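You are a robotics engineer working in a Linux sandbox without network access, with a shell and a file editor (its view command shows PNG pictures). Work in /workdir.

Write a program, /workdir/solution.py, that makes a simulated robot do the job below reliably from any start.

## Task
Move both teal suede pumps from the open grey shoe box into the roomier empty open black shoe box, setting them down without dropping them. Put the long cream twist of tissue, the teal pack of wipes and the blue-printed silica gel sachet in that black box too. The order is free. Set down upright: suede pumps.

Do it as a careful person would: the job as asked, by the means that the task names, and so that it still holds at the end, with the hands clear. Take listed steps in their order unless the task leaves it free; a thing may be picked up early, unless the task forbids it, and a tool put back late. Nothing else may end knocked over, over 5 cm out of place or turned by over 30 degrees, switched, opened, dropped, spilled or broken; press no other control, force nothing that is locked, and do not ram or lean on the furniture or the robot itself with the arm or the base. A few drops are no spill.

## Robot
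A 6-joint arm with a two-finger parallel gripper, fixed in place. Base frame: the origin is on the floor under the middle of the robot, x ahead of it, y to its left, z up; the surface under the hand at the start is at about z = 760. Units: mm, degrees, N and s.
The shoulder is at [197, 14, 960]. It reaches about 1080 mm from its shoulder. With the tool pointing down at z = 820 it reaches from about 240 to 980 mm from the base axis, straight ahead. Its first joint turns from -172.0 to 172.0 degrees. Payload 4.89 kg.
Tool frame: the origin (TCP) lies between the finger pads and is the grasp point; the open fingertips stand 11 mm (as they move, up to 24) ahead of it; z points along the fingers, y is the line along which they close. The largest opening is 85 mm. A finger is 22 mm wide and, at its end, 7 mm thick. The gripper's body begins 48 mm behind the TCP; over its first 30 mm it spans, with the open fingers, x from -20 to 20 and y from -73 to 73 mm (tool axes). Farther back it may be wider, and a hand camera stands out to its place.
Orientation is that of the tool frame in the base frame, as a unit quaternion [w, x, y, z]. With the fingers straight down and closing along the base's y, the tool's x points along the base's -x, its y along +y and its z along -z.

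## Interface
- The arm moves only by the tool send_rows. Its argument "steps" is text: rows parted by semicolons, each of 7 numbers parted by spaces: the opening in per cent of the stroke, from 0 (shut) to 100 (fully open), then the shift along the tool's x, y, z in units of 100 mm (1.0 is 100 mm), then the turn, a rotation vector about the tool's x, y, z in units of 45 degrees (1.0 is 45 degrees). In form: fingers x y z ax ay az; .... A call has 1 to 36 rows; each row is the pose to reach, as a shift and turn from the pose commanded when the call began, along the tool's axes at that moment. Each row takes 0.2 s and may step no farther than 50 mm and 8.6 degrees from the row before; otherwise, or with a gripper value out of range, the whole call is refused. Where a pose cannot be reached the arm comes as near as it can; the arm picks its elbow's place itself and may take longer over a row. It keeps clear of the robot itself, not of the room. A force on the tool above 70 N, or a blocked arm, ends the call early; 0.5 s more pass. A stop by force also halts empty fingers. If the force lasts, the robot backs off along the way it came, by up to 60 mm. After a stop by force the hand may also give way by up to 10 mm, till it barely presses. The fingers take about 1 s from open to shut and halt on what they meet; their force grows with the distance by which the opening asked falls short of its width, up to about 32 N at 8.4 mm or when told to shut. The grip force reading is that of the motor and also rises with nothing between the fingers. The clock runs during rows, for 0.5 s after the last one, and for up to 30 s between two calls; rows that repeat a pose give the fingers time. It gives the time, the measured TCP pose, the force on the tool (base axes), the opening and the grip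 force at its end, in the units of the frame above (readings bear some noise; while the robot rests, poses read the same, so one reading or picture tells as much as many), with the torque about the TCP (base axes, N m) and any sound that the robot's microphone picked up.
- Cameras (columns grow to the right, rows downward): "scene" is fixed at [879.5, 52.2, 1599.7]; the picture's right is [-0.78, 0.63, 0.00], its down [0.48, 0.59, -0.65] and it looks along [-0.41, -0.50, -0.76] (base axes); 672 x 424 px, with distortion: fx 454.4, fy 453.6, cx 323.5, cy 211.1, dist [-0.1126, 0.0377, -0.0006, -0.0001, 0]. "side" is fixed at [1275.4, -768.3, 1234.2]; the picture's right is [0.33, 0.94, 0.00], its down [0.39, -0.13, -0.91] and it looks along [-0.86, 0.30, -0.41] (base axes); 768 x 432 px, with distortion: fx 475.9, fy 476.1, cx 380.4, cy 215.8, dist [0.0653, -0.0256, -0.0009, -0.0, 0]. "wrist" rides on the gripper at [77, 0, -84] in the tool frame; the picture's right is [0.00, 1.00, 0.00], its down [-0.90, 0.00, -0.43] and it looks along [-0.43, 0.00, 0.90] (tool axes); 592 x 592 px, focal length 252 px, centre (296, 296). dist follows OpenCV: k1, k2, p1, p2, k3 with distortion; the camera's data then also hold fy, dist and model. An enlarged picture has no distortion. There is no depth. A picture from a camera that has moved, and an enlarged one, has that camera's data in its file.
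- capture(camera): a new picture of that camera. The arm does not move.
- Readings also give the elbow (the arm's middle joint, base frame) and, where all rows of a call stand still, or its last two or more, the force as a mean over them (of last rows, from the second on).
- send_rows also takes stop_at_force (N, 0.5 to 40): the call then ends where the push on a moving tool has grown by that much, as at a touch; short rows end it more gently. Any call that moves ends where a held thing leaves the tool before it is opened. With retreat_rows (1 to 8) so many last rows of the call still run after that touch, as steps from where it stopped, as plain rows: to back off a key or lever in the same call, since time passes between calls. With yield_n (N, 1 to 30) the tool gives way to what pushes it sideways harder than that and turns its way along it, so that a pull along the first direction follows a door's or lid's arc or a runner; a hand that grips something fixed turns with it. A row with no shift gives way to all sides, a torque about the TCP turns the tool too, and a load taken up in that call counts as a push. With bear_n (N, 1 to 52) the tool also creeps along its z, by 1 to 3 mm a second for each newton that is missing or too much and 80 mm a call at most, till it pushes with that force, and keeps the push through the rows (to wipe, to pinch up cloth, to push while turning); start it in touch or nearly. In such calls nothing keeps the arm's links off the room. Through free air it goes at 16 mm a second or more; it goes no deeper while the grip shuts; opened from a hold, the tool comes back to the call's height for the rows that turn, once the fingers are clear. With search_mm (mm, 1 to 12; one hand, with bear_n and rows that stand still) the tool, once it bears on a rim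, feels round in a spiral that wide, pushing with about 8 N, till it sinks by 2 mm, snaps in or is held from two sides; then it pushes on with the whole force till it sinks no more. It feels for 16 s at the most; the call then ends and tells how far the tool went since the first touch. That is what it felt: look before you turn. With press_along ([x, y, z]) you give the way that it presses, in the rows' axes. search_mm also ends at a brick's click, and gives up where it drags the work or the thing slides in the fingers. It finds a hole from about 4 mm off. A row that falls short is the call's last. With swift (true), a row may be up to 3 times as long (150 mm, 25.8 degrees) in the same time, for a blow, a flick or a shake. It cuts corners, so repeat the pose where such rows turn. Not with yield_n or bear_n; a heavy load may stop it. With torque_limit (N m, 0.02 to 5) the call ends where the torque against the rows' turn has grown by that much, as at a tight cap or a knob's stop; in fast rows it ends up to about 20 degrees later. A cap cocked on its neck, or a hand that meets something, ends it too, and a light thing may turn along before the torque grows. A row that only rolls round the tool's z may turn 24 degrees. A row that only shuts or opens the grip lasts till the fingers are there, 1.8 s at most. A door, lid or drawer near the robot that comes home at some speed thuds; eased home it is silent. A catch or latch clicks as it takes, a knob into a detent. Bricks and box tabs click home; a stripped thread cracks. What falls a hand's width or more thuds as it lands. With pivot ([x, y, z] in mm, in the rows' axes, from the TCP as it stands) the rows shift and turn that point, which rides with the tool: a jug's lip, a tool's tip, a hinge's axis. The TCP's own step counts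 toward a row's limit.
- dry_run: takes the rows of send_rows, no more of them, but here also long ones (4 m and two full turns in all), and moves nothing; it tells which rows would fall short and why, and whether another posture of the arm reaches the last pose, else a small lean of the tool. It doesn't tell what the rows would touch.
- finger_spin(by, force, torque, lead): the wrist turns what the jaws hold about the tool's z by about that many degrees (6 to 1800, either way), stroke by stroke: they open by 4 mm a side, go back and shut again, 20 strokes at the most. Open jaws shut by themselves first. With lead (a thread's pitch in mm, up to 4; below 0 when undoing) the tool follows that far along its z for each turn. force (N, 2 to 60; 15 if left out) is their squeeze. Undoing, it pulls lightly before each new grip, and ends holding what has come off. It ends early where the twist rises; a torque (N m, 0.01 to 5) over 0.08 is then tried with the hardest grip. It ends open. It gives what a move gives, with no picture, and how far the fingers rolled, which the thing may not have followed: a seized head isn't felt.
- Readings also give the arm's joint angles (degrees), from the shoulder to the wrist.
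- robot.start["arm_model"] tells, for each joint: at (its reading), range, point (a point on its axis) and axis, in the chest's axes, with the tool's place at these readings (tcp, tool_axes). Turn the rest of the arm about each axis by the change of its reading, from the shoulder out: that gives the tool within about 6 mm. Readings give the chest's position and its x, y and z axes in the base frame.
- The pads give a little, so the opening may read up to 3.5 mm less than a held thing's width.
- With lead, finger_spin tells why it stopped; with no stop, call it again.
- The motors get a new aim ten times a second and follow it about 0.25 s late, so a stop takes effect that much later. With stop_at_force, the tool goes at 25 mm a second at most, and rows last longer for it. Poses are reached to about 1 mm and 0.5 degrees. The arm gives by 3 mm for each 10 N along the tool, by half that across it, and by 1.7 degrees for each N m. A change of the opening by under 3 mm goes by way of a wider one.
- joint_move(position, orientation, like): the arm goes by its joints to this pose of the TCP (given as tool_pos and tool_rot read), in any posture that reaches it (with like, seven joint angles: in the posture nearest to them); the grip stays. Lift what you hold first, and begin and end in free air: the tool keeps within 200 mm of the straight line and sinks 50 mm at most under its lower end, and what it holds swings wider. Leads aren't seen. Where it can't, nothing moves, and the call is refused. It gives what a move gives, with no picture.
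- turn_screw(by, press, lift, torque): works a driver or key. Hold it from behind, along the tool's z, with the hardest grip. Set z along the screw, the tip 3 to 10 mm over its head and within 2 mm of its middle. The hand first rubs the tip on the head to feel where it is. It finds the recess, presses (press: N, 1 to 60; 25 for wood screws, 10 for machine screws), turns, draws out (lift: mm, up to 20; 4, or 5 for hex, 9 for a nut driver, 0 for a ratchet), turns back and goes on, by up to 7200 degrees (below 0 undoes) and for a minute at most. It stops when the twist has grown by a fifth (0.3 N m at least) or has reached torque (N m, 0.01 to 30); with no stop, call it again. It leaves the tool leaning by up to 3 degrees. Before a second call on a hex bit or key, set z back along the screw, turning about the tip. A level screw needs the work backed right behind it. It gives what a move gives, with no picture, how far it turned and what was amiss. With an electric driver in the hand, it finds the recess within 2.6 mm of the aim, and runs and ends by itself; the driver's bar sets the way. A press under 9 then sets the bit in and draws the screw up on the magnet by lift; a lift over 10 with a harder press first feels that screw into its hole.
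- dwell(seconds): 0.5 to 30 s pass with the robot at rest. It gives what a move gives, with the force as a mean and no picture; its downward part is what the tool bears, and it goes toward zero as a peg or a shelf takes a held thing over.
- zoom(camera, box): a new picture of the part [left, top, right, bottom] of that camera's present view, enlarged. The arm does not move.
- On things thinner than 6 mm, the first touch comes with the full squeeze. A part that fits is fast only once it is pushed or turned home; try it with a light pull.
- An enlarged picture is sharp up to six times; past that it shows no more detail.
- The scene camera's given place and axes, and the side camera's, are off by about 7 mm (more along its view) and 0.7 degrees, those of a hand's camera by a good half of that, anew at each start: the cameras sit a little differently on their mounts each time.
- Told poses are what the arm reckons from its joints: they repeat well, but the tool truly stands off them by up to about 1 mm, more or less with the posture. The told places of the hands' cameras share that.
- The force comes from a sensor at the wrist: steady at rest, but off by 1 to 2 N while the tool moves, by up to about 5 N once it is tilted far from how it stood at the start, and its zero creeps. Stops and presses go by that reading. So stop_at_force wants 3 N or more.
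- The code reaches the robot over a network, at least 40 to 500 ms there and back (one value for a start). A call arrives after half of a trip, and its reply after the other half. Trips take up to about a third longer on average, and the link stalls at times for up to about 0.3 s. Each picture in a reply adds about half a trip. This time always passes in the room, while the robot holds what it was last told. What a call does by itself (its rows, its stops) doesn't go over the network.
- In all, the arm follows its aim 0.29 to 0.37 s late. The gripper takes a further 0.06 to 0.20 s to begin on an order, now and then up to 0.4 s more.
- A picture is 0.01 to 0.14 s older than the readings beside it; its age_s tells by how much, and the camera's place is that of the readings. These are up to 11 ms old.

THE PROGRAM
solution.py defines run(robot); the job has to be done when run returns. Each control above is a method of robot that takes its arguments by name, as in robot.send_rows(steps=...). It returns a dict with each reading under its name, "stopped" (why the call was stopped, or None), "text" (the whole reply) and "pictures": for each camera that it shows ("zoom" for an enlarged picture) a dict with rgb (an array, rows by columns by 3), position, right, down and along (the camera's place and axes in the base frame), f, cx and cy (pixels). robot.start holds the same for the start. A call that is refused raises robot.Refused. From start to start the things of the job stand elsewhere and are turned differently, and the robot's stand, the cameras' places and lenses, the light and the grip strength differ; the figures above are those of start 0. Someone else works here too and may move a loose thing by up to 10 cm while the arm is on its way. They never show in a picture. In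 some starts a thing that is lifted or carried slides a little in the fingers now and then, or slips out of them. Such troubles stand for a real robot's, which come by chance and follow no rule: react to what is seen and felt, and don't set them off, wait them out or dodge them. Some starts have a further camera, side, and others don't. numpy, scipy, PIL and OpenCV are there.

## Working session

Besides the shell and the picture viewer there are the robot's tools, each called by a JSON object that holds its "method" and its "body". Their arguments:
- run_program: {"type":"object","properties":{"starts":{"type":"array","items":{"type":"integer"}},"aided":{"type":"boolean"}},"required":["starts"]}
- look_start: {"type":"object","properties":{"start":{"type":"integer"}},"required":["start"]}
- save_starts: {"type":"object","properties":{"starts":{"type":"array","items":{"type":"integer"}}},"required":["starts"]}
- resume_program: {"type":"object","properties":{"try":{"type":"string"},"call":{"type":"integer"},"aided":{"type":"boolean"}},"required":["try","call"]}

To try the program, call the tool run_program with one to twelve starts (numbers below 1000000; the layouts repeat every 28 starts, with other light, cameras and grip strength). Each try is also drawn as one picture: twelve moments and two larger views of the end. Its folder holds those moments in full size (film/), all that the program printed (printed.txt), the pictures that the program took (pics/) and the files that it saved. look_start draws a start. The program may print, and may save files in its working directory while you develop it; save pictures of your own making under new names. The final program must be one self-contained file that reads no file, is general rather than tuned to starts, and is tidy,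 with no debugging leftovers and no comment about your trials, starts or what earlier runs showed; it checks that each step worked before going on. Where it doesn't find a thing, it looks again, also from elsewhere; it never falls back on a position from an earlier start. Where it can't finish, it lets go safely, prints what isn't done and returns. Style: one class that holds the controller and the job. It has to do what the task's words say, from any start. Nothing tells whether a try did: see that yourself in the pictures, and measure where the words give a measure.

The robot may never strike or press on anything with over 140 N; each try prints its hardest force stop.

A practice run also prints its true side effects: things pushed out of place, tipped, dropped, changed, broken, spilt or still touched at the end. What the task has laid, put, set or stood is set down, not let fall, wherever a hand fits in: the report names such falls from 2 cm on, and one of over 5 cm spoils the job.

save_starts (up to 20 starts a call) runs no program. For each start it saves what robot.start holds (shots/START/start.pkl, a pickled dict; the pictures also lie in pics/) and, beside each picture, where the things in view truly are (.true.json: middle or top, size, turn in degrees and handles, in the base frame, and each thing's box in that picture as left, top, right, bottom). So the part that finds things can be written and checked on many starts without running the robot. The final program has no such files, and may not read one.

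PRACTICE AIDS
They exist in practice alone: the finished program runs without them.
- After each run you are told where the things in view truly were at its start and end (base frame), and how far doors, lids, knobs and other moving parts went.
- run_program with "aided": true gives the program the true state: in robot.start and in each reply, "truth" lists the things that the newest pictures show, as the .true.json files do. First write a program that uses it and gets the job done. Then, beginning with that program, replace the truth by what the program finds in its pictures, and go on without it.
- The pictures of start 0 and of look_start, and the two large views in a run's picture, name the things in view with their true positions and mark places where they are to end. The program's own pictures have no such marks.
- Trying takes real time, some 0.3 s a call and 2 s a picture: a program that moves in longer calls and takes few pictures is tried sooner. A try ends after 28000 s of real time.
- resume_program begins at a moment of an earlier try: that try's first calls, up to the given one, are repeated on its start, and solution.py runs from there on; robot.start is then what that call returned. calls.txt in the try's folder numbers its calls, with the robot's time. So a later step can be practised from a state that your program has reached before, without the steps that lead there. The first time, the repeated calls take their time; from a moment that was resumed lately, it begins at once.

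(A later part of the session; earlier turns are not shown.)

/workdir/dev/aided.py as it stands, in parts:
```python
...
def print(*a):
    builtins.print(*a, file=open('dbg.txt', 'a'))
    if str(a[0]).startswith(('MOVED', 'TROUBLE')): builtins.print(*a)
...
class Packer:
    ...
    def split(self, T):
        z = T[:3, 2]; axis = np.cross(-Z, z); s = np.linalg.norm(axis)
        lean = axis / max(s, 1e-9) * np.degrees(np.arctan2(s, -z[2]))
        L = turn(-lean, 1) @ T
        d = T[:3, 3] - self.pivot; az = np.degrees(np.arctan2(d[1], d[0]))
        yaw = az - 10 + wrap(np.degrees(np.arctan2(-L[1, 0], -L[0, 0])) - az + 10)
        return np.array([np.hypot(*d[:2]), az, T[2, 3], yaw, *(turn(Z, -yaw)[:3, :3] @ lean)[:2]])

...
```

{"method": "run_program", "body": {"starts": [166647,179776,851969,151172,200988,504583,821733,228523,650449,977623,109084,747075]}}

```text
start 166647: the program ran to its end; ended at 286 s after 100 calls; force stops 0; side effects: none; picture: runs/025_start166647/film.png
truly, at the start (base frame, mm): left suede pump middle [501.0, -668.0, 803.0], turned 52.0 degrees; black shoe box top [706.0, -436.0, 762.0], turned -133.0 degrees; right suede pump middle [471.0, -718.0, 803.0], turned -128.0 degrees; tissue twist middle [234.0, -401.0, 777.0], turned -49.0 degrees; leather pump box middle [706.0, -436.0, 809.0], turned -133.0 degrees; sealed wipes pack middle [378.0, -231.0, 773.0], turned 68.0 degrees; silica gel sachet middle [496.0, -69.0, 762.0], turned -5.0 degrees
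truly, at the end (base frame, mm): left suede pump middle [732.0, -411.0, 803.0], turned 47.0 degrees; black shoe box top [706.0, -435.0, 762.0], turned -133.0 degrees; right suede pump middle [680.0, -464.0, 803.0], turned -133.0 degrees; tissue twist middle [751.0, -434.0, 809.0], turned -46.0 degrees; leather pump box middle [706.0, -435.0, 809.0], turned -133.0 degrees; sealed wipes pack middle [687.0, -458.0, 801.0], turned 50.0 degrees; silica gel sachet middle [648.0, -430.0, 764.0], turned 137.0 degrees; bottle cap middle [743.0, -694.0, 877.0], turned -135.0 degrees; shoe box lid middle [853.0, -282.0, 909.0], turned -136.0 degrees; small bottle middle [743.0, -694.0, 821.0], turned -135.0 degrees; shoe box middle [852.0, -282.0, 893.0], turned -135.0 degrees; polishing rag middle [643.0, -681.0, 764.0], its own corners [[566.0, -642.0, 766.0], [604.0, -603.0, 766.0], [710.0, -720.0, 784.0], [677.0, -752.0, 772.0]], 34% lying open; pen middle [812.0, -609.0, 764.0], turned -137.0 degrees; tape roll middle [743.0, -694.0, 782.0], turned -135.0 degrees; shoe box lid middle [852.0, -279.0, 819.0], turned -136.0 degrees; shoe box middle [485.0, -695.0, 809.0], turned -131.0 degrees
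Done: all five things lie in the black box and the pumps stand upright.

start 179776: the program ran to its end; ended at 275 s after 101 calls; force stops 0; side effects: none; picture: runs/025_start179776/film.png
truly, at the start (base frame, mm): left suede pump middle [572.0, -668.0, 803.0], turned 52.0 degrees; black shoe box top [729.0, -487.0, 762.0], turned -140.0 degrees; right suede pump middle [542.0, -718.0, 803.0], turned -128.0 degrees; tissue twist middle [318.0, -509.0, 777.0], turned 92.0 degrees; leather pump box middle [729.0, -487.0, 809.0], turned -140.0 degrees; sealed wipes pack middle [651.0, -245.0, 773.0], turned -79.0 degrees; silica gel sachet middle [714.0, -161.0, 762.0], turned 61.0 degrees; shoe box lid middle [320.0, -874.0, 1088.0], turned -135.0 degrees; packed size 39 shoe box middle [320.0, -874.0, 1073.0], turned -135.0 degrees; shoe box lid middle [311.0, -880.0, 998.0], turned -135.0 degrees; shoe box middle [311.0, -880.0, 983.0], turned -135.0 degrees; shoe box lid middle [310.0, -884.0, 909.0], turned -135.0 degrees; shoe box middle [310.0, -884.0, 893.0], turned -135.0 degrees; shoe box lid middle [305.0, -886.0, 819.0], turned -136.0 degrees; shoe box middle [305.0, -886.0, 804.0], turned -136.0 degrees
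truly, at the end (base frame, mm): left suede pump middle [759.0, -464.0, 803.0], turned 39.0 degrees; black shoe box top [729.0, -486.0, 762.0], turned -140.0 degrees; right suede pump middle [700.0, -511.0, 803.0], turned -140.0 degrees; tissue twist middle [775.0, -492.0, 810.0], turned 129.0 degrees; leather pump box middle [729.0, -486.0, 809.0], turned -140.0 degrees; sealed wipes pack middle [707.0, -507.0, 801.0], turned 43.0 degrees; silica gel sachet middle [665.0, -479.0, 764.0], turned 130.0 degrees; shoe box lid middle [923.0, -282.0, 909.0], turned -136.0 degrees; shoe box middle [923.0, -282.0, 893.0], turned -135.0 degrees; shoe box lid middle [923.0, -279.0, 819.0], turned -136.0 degrees; bottle cap middle [813.0, -694.0, 877.0], turned -135.0 degrees; shoe box middle [923.0, -279.0, 804.0], turned -136.0 degrees; hang tag middle [978.0, -550.0, 789.0], turned -178.0 degrees; touch-up crayon middle [1032.0, -487.0, 815.0], turned -147.0 degrees; pen middle [882.0, -609.0, 764.0], turned -137.0 degrees; small bottle middle [813.0, -694.0, 821.0], turned -135.0 degrees
Done: all five things lie in the black box and the pumps stand upright.

start 851969: the program ran to its end; ended at 302 s after 99 calls; force stops 0; side effects: none; picture: runs/025_start851969/film.png
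truly, at the start (base frame, mm): left suede pump middle [607.0, -633.0, 803.0], turned 52.0 degrees; black shoe box top [813.0, -389.0, 762.0], turned -137.0 degrees; right suede pump middle [577.0, -682.0, 803.0], turned -128.0 degrees; tissue twist middle [311.0, -459.0, 777.0], turned 179.0 degrees; leather pump box middle [813.0, -389.0, 809.0], turned -137.0 degrees; sealed wipes pack middle [592.0, -270.0, 773.0], turned 65.0 degrees; silica gel sachet middle [605.0, -150.0, 762.0], turned -110.0 degrees; shoe box lid middle [356.0, -839.0, 1088.0], turned -135.0 degrees; packed size 39 shoe box middle [355.0, -839.0, 1073.0], turned -135.0 degrees; shoe box lid middle [347.0, -845.0, 998.0], turned -135.0 degrees; shoe box middle [347.0, -845.0, 983.0], turned -135.0 degrees; shoe box middle [591.0, -659.0, 809.0], turned -131.0 degrees; shoe box lid middle [345.0, -848.0, 909.0], turned -135.0 degrees
truly, at the end (base frame, mm): left suede pump middle [842.0, -363.0, 803.0], turned 40.0 degrees; black shoe box top [813.0, -387.0, 762.0], turned -137.0 degrees; right suede pump middle [783.0, -415.0, 803.0], turned -138.0 degrees; tissue twist middle [860.0, -391.0, 810.0], turned 129.0 degrees; leather pump box middle [813.0, -387.0, 809.0], turned -137.0 degrees; sealed wipes pack middle [790.0, -409.0, 801.0], turned -138.0 degrees; bottle cap middle [849.0, -659.0, 877.0], turned -135.0 degrees; shoe box lid middle [959.0, -247.0, 909.0], turned -136.0 degrees; shoe box middle [958.0, -247.0, 893.0], turned -135.0 degrees; small bottle middle [849.0, -659.0, 821.0], turned -135.0 degrees; polishing rag middle [749.0, -645.0, 764.0], its own corners [[672.0, -606.0, 766.0], [710.0, -568.0, 766.0], [816.0, -684.0, 784.0], [783.0, -717.0, 772.0]], 34%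 lying open; pen middle [918.0, -573.0, 764.0], turned -137.0 degrees; shoe box lid middle [958.0, -244.0, 819.0], turned -136.0 degrees; tape roll middle [849.0, -659.0, 782.0], turned -135.0 degrees; shoe box middle [592.0, -658.0, 809.0], turned -131.0 degrees; hang tag middle [1013.0, -515.0, 789.0], turned -178.0 degrees
Done: all five things lie in the black box and the pumps stand upright.

start 151172: the program ran to its end; ended at 309 s after 111 calls; force stops 0; side effects: none; picture: runs/025_start151172/film.png
truly, at the start (base frame, mm): left suede pump middle [572.0, -668.0, 803.0], turned 52.0 degrees; black shoe box top [777.0, -425.0, 762.0], turned -138.0 degrees; right suede pump middle [542.0, -718.0, 803.0], turned -128.0 degrees; tissue twist middle [226.0, -541.0, 777.0], turned -150.0 degrees; leather pump box middle [777.0, -425.0, 809.0], turned -138.0 degrees; sealed wipes pack middle [435.0, -238.0, 773.0], turned 2.0 degrees; silica gel sachet middle [618.0, -257.0, 762.0], turned 89.0 degrees
truly, at the end (base frame, mm): left suede pump middle [808.0, -399.0, 803.0], turned 39.0 degrees; black shoe box top [778.0, -423.0, 762.0], turned -137.0 degrees; right suede pump middle [752.0, -446.0, 803.0], turned -134.0 degrees; tissue twist middle [823.0, -427.0, 810.0], turned -52.0 degrees; leather pump box middle [778.0, -423.0, 809.0], turned -137.0 degrees; sealed wipes pack middle [756.0, -445.0, 801.0], turned 44.0 degrees; silica gel sachet middle [715.0, -421.0, 764.0], turned -137.0 degrees; bottle cap middle [813.0, -694.0, 877.0], turned -135.0 degrees; shoe box lid middle [923.0, -282.0, 909.0], turned -136.0 degrees; shoe box middle [923.0, -282.0, 893.0], turned -135.0 degrees; small bottle middle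 [813.0, -694.0, 821.0], turned -135.0 degrees; polishing rag middle [713.0, -681.0, 764.0], its own corners [[636.0, -642.0, 766.0], [675.0, -603.0, 766.0], [781.0, -720.0, 784.0], [747.0, -753.0, 772.0]], 34% lying open; pen middle [882.0, -609.0, 764.0], turned -137.0 degrees; shoe box lid middle [923.0, -279.0, 819.0], turned -136.0 degrees; tape roll middle [813.0, -694.0, 782.0], turned -135.0 degrees; hang tag middle [978.0, -550.0, 789.0], turned -178.0 degrees
Done: all five things lie in the black box and the pumps stand upright.

start 200988: the program ran to its end; ended at 290 s after 109 calls; force stops 0; side effects: none; picture: runs/025_start200988/film.png
truly, at the start (base frame, mm): left suede pump middle [572.0, -668.0, 803.0], turned 52.0 degrees; black shoe box top [731.0, -378.0, 762.0], turned -136.0 degrees; right suede pump middle [542.0, -718.0, 803.0], turned -128.0 degrees; tissue twist middle [263.0, -496.0, 777.0], turned -128.0 degrees; leather pump box middle [731.0, -378.0, 809.0], turned -136.0 degrees; sealed wipes pack middle [603.0, -234.0, 773.0], turned 41.0 degrees; silica gel sachet middle [627.0, -93.0, 762.0], turned -111.0 degrees; shoe box lid middle [923.0, -282.0, 909.0], turned -136.0 degrees
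truly, at the end (base frame, mm): left suede pump middle [760.0, -352.0, 803.0], turned 42.0 degrees; black shoe box top [731.0, -378.0, 762.0], turned -136.0 degrees; right suede pump middle [702.0, -405.0, 803.0], turned -137.0 degrees; tissue twist middle [777.0, -378.0, 810.0], turned -47.0 degrees; leather pump box middle [731.0, -378.0, 809.0], turned -136.0 degrees; sealed wipes pack middle [710.0, -398.0, 801.0], turned 48.0 degrees; silica gel sachet middle [668.0, -372.0, 764.0], turned 44.0 degrees; shoe box lid middle [923.0, -282.0, 909.0], turned -136.0 degrees; shoe box middle [923.0, -282.0, 893.0], turned -135.0 degrees; bottle cap middle [813.0, -694.0, 877.0], turned -135.0 degrees; shoe box lid middle [923.0, -279.0, 819.0], turned -136.0 degrees; polishing rag middle [713.0, -681.0, 764.0], its own corners [[636.0, -642.0, 766.0], [675.0, -603.0, 766.0], [781.0, -720.0, 784.0], [747.0, -752.0, 772.0]], 34% lying open; small bottle middle [813.0, -694.0, 821.0], turned -135.0 degrees; shoe box middle [557.0, -694.0, 809.0], turned -131.0 degrees; shoe box middle [923.0, -279.0, 804.0], turned -136.0 degrees; pen middle [882.0, -609.0, 764.0], turned -137.0 degrees
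Done: all five things lie in the black box and the pumps stand upright.

start 504583: the program ran to its end; ended at 336 s after 119 calls; force stops 0; side effects: none; picture: runs/025_start504583/film.png
truly, at the start (base frame, mm): left suede pump middle [536.0, -704.0, 803.0], turned 52.0 degrees; black shoe box top [742.0, -460.0, 762.0], turned -138.0 degrees; right suede pump middle [506.0, -753.0, 803.0], turned -128.0 degrees; tissue twist middle [194.0, -442.0, 777.0], turned -149.0 degrees; leather pump box middle [742.0, -460.0, 809.0], turned -138.0 degrees; sealed wipes pack middle [470.0, -395.0, 773.0], turned -124.0 degrees; silica gel sachet middle [735.0, -163.0, 762.0], turned -116.0 degrees
truly, at the end (base frame, mm): left suede pump middle [772.0, -434.0, 803.0], turned 39.0 degrees; black shoe box top [742.0, -459.0, 762.0], turned -137.0 degrees; right suede pump middle [714.0, -485.0, 803.0], turned -137.0 degrees; tissue twist middle [789.0, -462.0, 810.0], turned -51.0 degrees; leather pump box middle [742.0, -459.0, 809.0], turned -137.0 degrees; sealed wipes pack middle [719.0, -482.0, 801.0], turned 47.0 degrees; silica gel sachet middle [679.0, -455.0, 764.0], turned -47.0 degrees; bottle cap middle [778.0, -730.0, 877.0], turned -135.0 degrees; shoe box lid middle [888.0, -317.0, 909.0], turned -136.0 degrees; shoe box middle [888.0, -318.0, 893.0], turned -135.0 degrees; small bottle middle [778.0, -730.0, 821.0], turned -135.0 degrees; polishing rag middle [678.0, -716.0, 764.0], its own corners [[601.0, -677.0, 766.0], [639.0, -639.0, 766.0], [746.0, -755.0, 784.0], [712.0, -788.0, 772.0]], 34% lying open; pen middle [847.0, -644.0, 764.0], turned -137.0 degrees; shoe box lid middle [887.0, -315.0, 819.0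], turned -136.0 degrees; tape roll middle [778.0, -730.0, 782.0], turned -135.0 degrees; shoe box middle [522.0, -728.0, 809.0], turned -132.0 degrees
Done: all five things lie in the black box and the pumps stand upright.

start 821733: the program ran to its end; ended at 273 s after 101 calls; force stops 0; side effects: none; picture: runs/025_start821733/film.png
truly, at the start (base frame, mm): left suede pump middle [572.0, -668.0, 803.0], turned 52.0 degrees; black shoe box top [740.0, -455.0, 762.0], turned -154.0 degrees; right suede pump middle [542.0, -718.0, 803.0], turned -128.0 degrees; tissue twist middle [283.0, -449.0, 777.0], turned -72.0 degrees; leather pump box middle [740.0, -455.0, 809.0], turned -154.0 degrees; sealed wipes pack middle [356.0, -294.0, 773.0], turned -45.0 degrees; silica gel sachet middle [616.0, -37.0, 762.0], turned -160.0 degrees
truly, at the end (base frame, mm): left suede pump middle [777.0, -439.0, 803.0], turned 23.0 degrees; black shoe box top [741.0, -454.0, 762.0], turned -154.0 degrees; right suede pump middle [708.0, -471.0, 803.0], turned -153.0 degrees; tissue twist middle [786.0, -471.0, 810.0], turned -66.0 degrees; leather pump box middle [741.0, -454.0, 809.0], turned -154.0 degrees; sealed wipes pack middle [714.0, -468.0, 801.0], turned 30.0 degrees; silica gel sachet middle [682.0, -434.0, 764.0], turned -64.0 degrees; shoe box lid middle [923.0, -282.0, 909.0], turned -136.0 degrees; shoe box middle [923.0, -282.0, 893.0], turned -135.0 degrees; shoe box lid middle [923.0, -279.0, 819.0], turned -136.0 degrees; shoe box middle [923.0, -279.0, 804.0], turned -136.0 degrees; bottle cap middle [813.0, -694.0, 877.0], turned -135.0 degrees; touch-up crayon middle [1032.0, -486.0, 815.0], turned -147.0 degrees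; hang tag middle [978.0, -550.0, 789.0], turned -178.0 degrees; pen middle [882.0, -609.0, 764.0], turned -137.0 degrees; tag bundle middle [1044.0, -447.0, 785.0], turned -133.0 degrees
Done: all five things lie in the black box and the pumps stand upright.

start 228523: the program ran to its end; ended at 286 s after 100 calls; force stops 0; side effects: none; picture: runs/025_start228523/film.png
truly, at the start (base frame, mm): left suede pump middle [572.0, -668.0, 803.0], turned 52.0 degrees; black shoe box top [777.0, -425.0, 762.0], turned -137.0 degrees; right suede pump middle [542.0, -718.0, 803.0], turned -128.0 degrees; tissue twist middle [285.0, -505.0, 777.0], turned 79.0 degrees; leather pump box middle [777.0, -425.0, 809.0], turned -137.0 degrees; sealed wipes pack middle [531.0, -327.0, 773.0], turned 125.0 degrees; silica gel sachet middle [655.0, -218.0, 762.0], turned -59.0 degrees
truly, at the end (base frame, mm): left suede pump middle [808.0, -399.0, 803.0], turned 40.0 degrees; black shoe box top [777.0, -424.0, 762.0], turned -137.0 degrees; right suede pump middle [750.0, -450.0, 803.0], turned -137.0 degrees; tissue twist middle [825.0, -426.0, 810.0], turned 130.0 degrees; leather pump box middle [777.0, -424.0, 809.0], turned -137.0 degrees; sealed wipes pack middle [756.0, -446.0, 801.0], turned -138.0 degrees; silica gel sachet middle [715.0, -418.0, 764.0], turned 42.0 degrees; bottle cap middle [813.0, -694.0, 877.0], turned -135.0 degrees; shoe box lid middle [923.0, -282.0, 909.0], turned -136.0 degrees; shoe box middle [923.0, -282.0, 893.0], turned -135.0 degrees; small bottle middle [813.0, -694.0, 821.0], turned -135.0 degrees; polishing rag middle [713.0, -681.0, 764.0], its own corners [[636.0, -642.0, 766.0], [675.0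, -603.0, 766.0], [781.0, -720.0, 784.0], [747.0, -752.0, 772.0]], 34% lying open; pen middle [882.0, -609.0, 764.0], turned -137.0 degrees; shoe box lid middle [923.0, -279.0, 819.0], turned -136.0 degrees; tape roll middle [813.0, -694.0, 782.0], turned -135.0 degrees; shoe box middle [559.0, -692.0, 809.0], turned -132.0 degrees
Done: all five things lie in the black box and the pumps stand upright.

start 650449: the program ran to its end; ended at 274 s after 101 calls; force stops 0; side effects: none; picture: runs/025_start650449/film.png
truly, at the start (base frame, mm): left suede pump middle [501.0, -668.0, 803.0], turned 52.0 degrees; black shoe box top [661.0, -451.0, 762.0], turned -116.0 degrees; right suede pump middle [471.0, -718.0, 803.0], turned -128.0 degrees; tissue twist middle [255.0, -581.0, 777.0], turned -132.0 degrees; leather pump box middle [661.0, -451.0, 809.0], turned -116.0 degrees; sealed wipes pack middle [320.0, -261.0, 773.0], turned 28.0 degrees; silica gel sachet middle [493.0, -158.0, 762.0], turned 132.0 degrees
truly, at the end (base frame, mm): left suede pump middle [678.0, -417.0, 803.0], turned 63.0 degrees; black shoe box top [660.0, -450.0, 762.0], turned -116.0 degrees; right suede pump middle [644.0, -485.0, 803.0], turned -116.0 degrees; tissue twist middle [704.0, -437.0, 810.0], turned -29.0 degrees; leather pump box middle [660.0, -450.0, 809.0], turned -116.0 degrees; sealed wipes pack middle [649.0, -479.0, 801.0], turned 67.0 degrees; silica gel sachet middle [605.0, -461.0, 764.0], turned -116.0 degrees; bottle cap middle [743.0, -694.0, 877.0], turned -135.0 degrees; small bottle middle [743.0, -694.0, 821.0], turned -135.0 degrees; polishing rag middle [643.0, -681.0, 764.0], its own corners [[566.0, -642.0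, 766.0], [604.0, -603.0, 766.0], [710.0, -720.0, 784.0], [677.0, -752.0, 772.0]], 34% lying open; tape roll middle [743.0, -694.0, 782.0], turned -135.0 degrees; shoe box middle [486.0, -694.0, 809.0], turned -131.0 degrees; pen middle [812.0, -609.0, 764.0], turned -137.0 degrees; shoe box lid middle [853.0, -282.0, 909.0], turned -136.0 degrees; shoe box middle [852.0, -282.0, 893.0], turned -135.0 degrees; hang tag middle [907.0, -550.0, 789.0], turned -178.0 degrees
Done: all five things lie in the black box and the pumps stand upright.

start 977623: the program ran to its end; ended at 270 s after 99 calls; force stops 0; side effects: none; picture: runs/025_start977623/film.png
truly, at the start (base frame, mm): left suede pump middle [572.0, -597.0, 803.0], turned 52.0 degrees; black shoe box top [777.0, -354.0, 762.0], turned -137.0 degrees; right suede pump middle [542.0, -647.0, 803.0], turned -128.0 degrees; tissue twist middle [405.0, -286.0, 777.0], turned 15.0 degrees; leather pump box middle [777.0, -354.0, 809.0], turned -137.0 degrees; sealed wipes pack middle [503.0, -101.0, 773.0], turned 45.0 degrees; silica gel sachet middle [602.0, -233.0, 762.0], turned -85.0 degrees; shoe box lid middle [320.0, -803.0, 1088.0], turned -135.0 degrees; packed size 39 shoe box middle [320.0, -804.0, 1073.0], turned -135.0 degrees; shoe box lid middle [311.0, -809.0, 998.0], turned -135.0 degrees; shoe box middle [311.0, -809.0, 983.0], turned -135.0 degrees; shoe box lid middle [310.0, -813.0, 909.0], turned -135.0 degrees; shoe box middle [310.0, -813.0, 893.0], turned -135.0 degrees; shoe box middle [556.0, -624.0, 809.0], turned -131.0 degrees; shoe box lid middle [305.0, -815.0, 819.0], turned -136.0 degrees
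truly, at the end (base frame, mm): left suede pump middle [805.0, -329.0, 803.0], turned 42.0 degrees; black shoe box top [777.0, -352.0, 762.0], turned -137.0 degrees; right suede pump middle [749.0, -378.0, 803.0], turned -138.0 degrees; tissue twist middle [822.0, -354.0, 809.0], turned -52.0 degrees; leather pump box middle [777.0, -352.0, 809.0], turned -137.0 degrees; sealed wipes pack middle [757.0, -373.0, 801.0], turned 46.0 degrees; silica gel sachet middle [716.0, -347.0, 764.0], turned 43.0 degrees; bottle cap middle [813.0, -624.0, 877.0], turned -135.0 degrees; shoe box lid middle [923.0, -211.0, 909.0], turned -136.0 degrees; shoe box middle [923.0, -211.0, 893.0], turned -135.0 degrees; small bottle middle [813.0, -624.0, 821.0], turned -135.0 degrees; polishing rag middle [713.0, -610.0, 764.0], its own corners [[636.0, -571.0, 766.0], [675.0, -532.0, 766.0], [781.0, -649.0, 784.0], [747.0, -682.0, 772.0]], 34% lying open; pen middle [882.0, -538.0, 764.0], turned -137.0 degrees; shoe box lid middle [923.0, -208.0, 819.0], turned -136.0 degrees; tape roll middle [813.0, -624.0, 782.0], turned -135.0 degrees; hang tag middle [978.0, -479.0, 789.0], turned -178.0 degrees
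Done: all five things lie in the black box and the pumps stand upright.

start 109084: the program ran to its end; ended at 324 s after 108 calls; force stops 0; side effects: none; picture: runs/025_start109084/film.png
truly, at the start (base frame, mm): left suede pump middle [537.0, -703.0, 803.0], turned 52.0 degrees; black shoe box top [742.0, -460.0, 762.0], turned -137.0 degrees; right suede pump middle [506.0, -753.0, 803.0], turned -128.0 degrees; tissue twist middle [289.0, -416.0, 777.0], turned 46.0 degrees; leather pump box middle [742.0, -460.0, 809.0], turned -137.0 degrees; sealed wipes pack middle [412.0, -554.0, 773.0], turned -133.0 degrees; silica gel sachet middle [560.0, -252.0, 762.0], turned -165.0 degrees; shoe box lid middle [285.0, -909.0, 1088.0], turned -135.0 degrees; packed size 39 shoe box middle [285.0, -910.0, 1073.0], turned -135.0 degrees; shoe box lid middle [276.0, -915.0, 998.0], turned -135.0 degrees; shoe box middle [276.0, -915.0, 983.0], turned -135.0 degrees; shoe box lid middle [275.0, -919.0, 909.0], turned -135.0 degrees
truly, at the end (base frame, mm): left suede pump middle [773.0, -434.0, 803.0], turned 39.0 degrees; black shoe box top [742.0, -459.0, 762.0], turned -137.0 degrees; right suede pump middle [715.0, -486.0, 803.0], turned -138.0 degrees; tissue twist middle [789.0, -463.0, 810.0], turned 128.0 degrees; leather pump box middle [742.0, -459.0, 809.0], turned -137.0 degrees; sealed wipes pack middle [722.0, -481.0, 801.0], turned 47.0 degrees; silica gel sachet middle [680.0, -456.0, 764.0], turned -47.0 degrees; bottle cap middle [778.0, -730.0, 877.0], turned -135.0 degrees; shoe box lid middle [888.0, -317.0, 909.0], turned -136.0 degrees; shoe box middle [888.0, -317.0, 893.0], turned -135.0 degrees;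 small bottle middle [778.0, -730.0, 821.0], turned -135.0 degrees; polishing rag middle [678.0, -716.0, 764.0], its own corners [[601.0, -677.0, 766.0], [639.0, -638.0, 766.0], [746.0, -755.0, 784.0], [712.0, -788.0, 772.0]], 34% lying open; pen middle [847.0, -644.0, 764.0], turned -137.0 degrees; shoe box lid middle [888.0, -314.0, 819.0], turned -136.0 degrees; tape roll middle [778.0, -730.0, 782.0], turned -135.0 degrees; hang tag middle [943.0, -585.0, 789.0], turned -178.0 degrees
Done: all five things lie in the black box and the pumps stand upright.

start 747075: the program ran to its end; ended at 276 s after 101 calls; force stops 0; side effects: none; picture: runs/025_start747075/film.png
truly, at the start (base frame, mm): left suede pump middle [572.0, -668.0, 803.0], turned 52.0 degrees; black shoe box top [777.0, -425.0, 762.0], turned -137.0 degrees; right suede pump middle [542.0, -718.0, 803.0], turned -128.0 degrees; tissue twist middle [287.0, -580.0, 777.0], turned 31.0 degrees; leather pump box middle [777.0, -425.0, 809.0], turned -137.0 degrees; sealed wipes pack middle [563.0, -231.0, 773.0], turned 119.0 degrees; silica gel sachet middle [525.0, -445.0, 762.0], turned 61.0 degrees; shoe box lid middle [320.0, -874.0, 1088.0], turned -135.0 degrees; packed size 39 shoe box middle [320.0, -874.0, 1073.0], turned -135.0 degrees; shoe box lid middle [311.0, -880.0, 998.0], turned -135.0 degrees; shoe box middle [311.0, -880.0, 983.0], turned -135.0 degrees
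truly, at the end (base frame, mm): left suede pump middle [806.0, -400.0, 803.0], turned 41.0 degrees; black shoe box top [777.0, -424.0, 762.0], turned -137.0 degrees; right suede pump middle [750.0, -449.0, 803.0], turned -137.0 degrees; tissue twist middle [824.0, -428.0, 810.0], turned 130.0 degrees; leather pump box middle [777.0, -424.0, 809.0], turned -137.0 degrees; sealed wipes pack middle [755.0, -445.0, 801.0], turned -138.0 degrees; silica gel sachet middle [716.0, -418.0, 764.0], turned -138.0 degrees; bottle cap middle [813.0, -694.0, 877.0], turned -135.0 degrees; shoe box lid middle [923.0, -282.0, 909.0], turned -136.0 degrees; shoe box middle [923.0, -282.0, 893.0], turned -135.0 degrees; small bottle middle [813.0, -694.0, 821.0], turned -135.0 degrees; polishing rag middle [713.0, -681.0, 764.0], its own corners [[636.0, -642.0, 766.0], [675.0, -603.0, 766.0], [781.0, -720.0, 784.0], [747.0, -752.0, 772.0]], 34% lying open; pen middle [882.0, -609.0, 764.0], turned -137.0 degrees; shoe box lid middle [923.0, -279.0, 819.0], turned -136.0 degrees; tape roll middle [813.0, -694.0, 782.0], turned -135.0 degrees; hang tag middle [978.0, -550.0, 789.0], turned -178.0 degrees
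Done: all five things lie in the black box and the pumps stand upright.
```

```bash
cd /workdir/dev; pgrep -f fake.py; cut -c1-260 f0.txt; python - <<'E'
import cv2,glob,numpy as np
ims=[]
for d in sorted(glob.glob('/workdir/runs/025_*')):
    w=sorted(glob.glob(d+'/pics/*wrist.png'))
    for f in [w[-1]]+([w[9]] if d.endswith('851969') else []):
        im=cv2.resize(cv2.imread(f)[50:400,120:470],(280,280),interpolation=cv2.INTER_AREA); cv2.putText(im,d.split('start')[1],(4,18),0,0.6,(0,255,255),2); ims.append(im)
while len(ims)%5: ims.append(ims[0]*0)
cv2.imwrite('t.png',np.vstack([np.hstack(ims[i:i+5]) for i in range(0,len(ims),5)]))
E
```

```text
7 3 [ 7. 50.] tissue right | l-1t15 r-1f0 
```

View /workdir/dev/t.png

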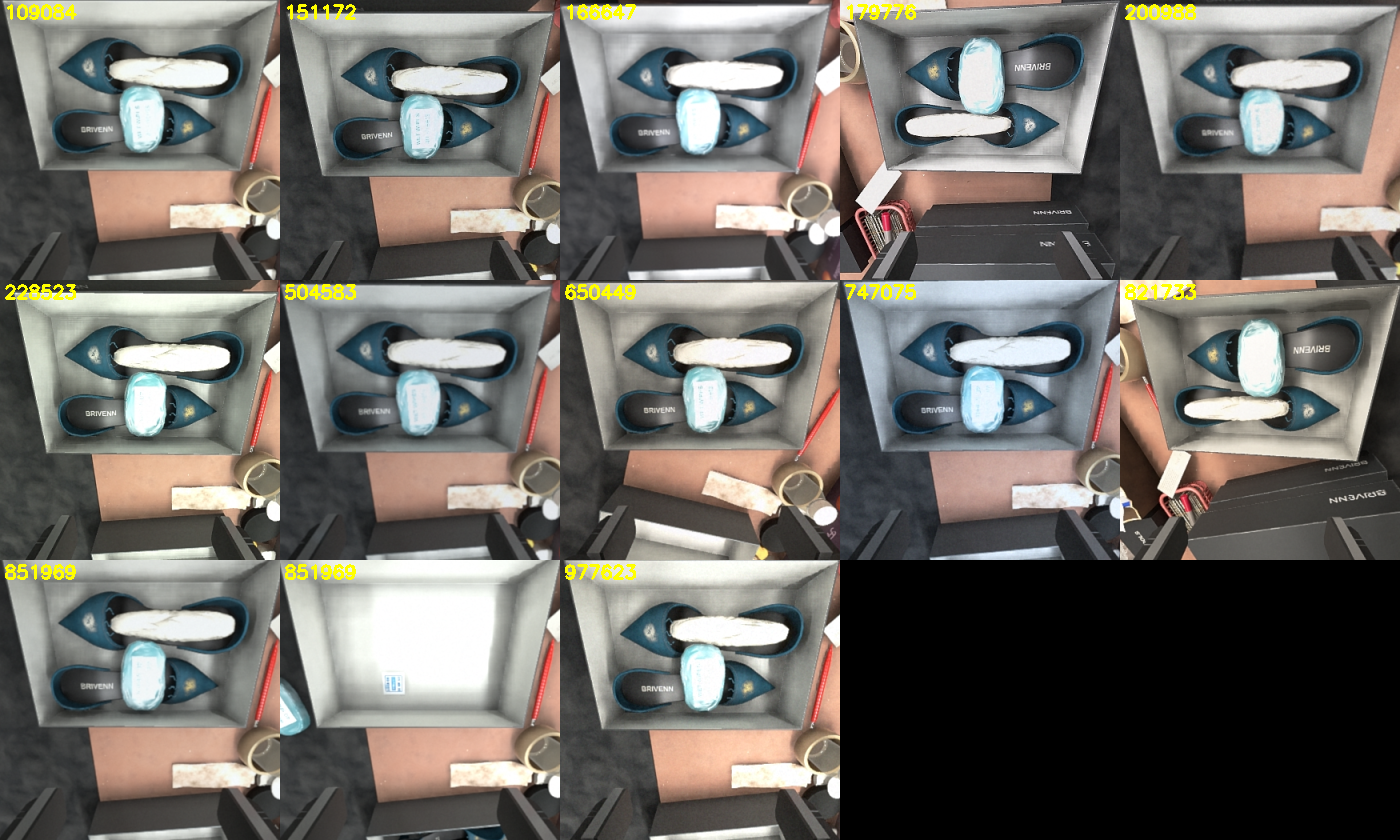

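```bash
cd /workdir/dev && cmp core.py ../solution.py && python - <<'E'
import cv2,glob,numpy as np,random
ims=[]
for s in ('151172','504583'):
    w=sorted(glob.glob('/workdir/runs/025_start%s/pics/*wrist.png'%s)); print(s,len(w))
    for f in w[-10:-3]:
        im=cv2.resize(cv2.imread(f),(200,200),interpolation=cv2.INTER_AREA); cv2.putText(im,f[-13:-10],(4,18),0,0.6,(0,255,255),2); ims.append(im)
cv2.imwrite('t.png',np.vstack([np.hstack(ims[i:i+7]) for i in (0,7)]))
random.seed(79); print([l%28+28*random.randrange(200,35000) for l in (867426, 419572, 357348, 154167, 372821, 145626, 394690, 609102)])
E
```

```text
151172 31
504583 32
[272286, 808436, 646952, 304611, 447665, 456818, 912942, 290070]
```

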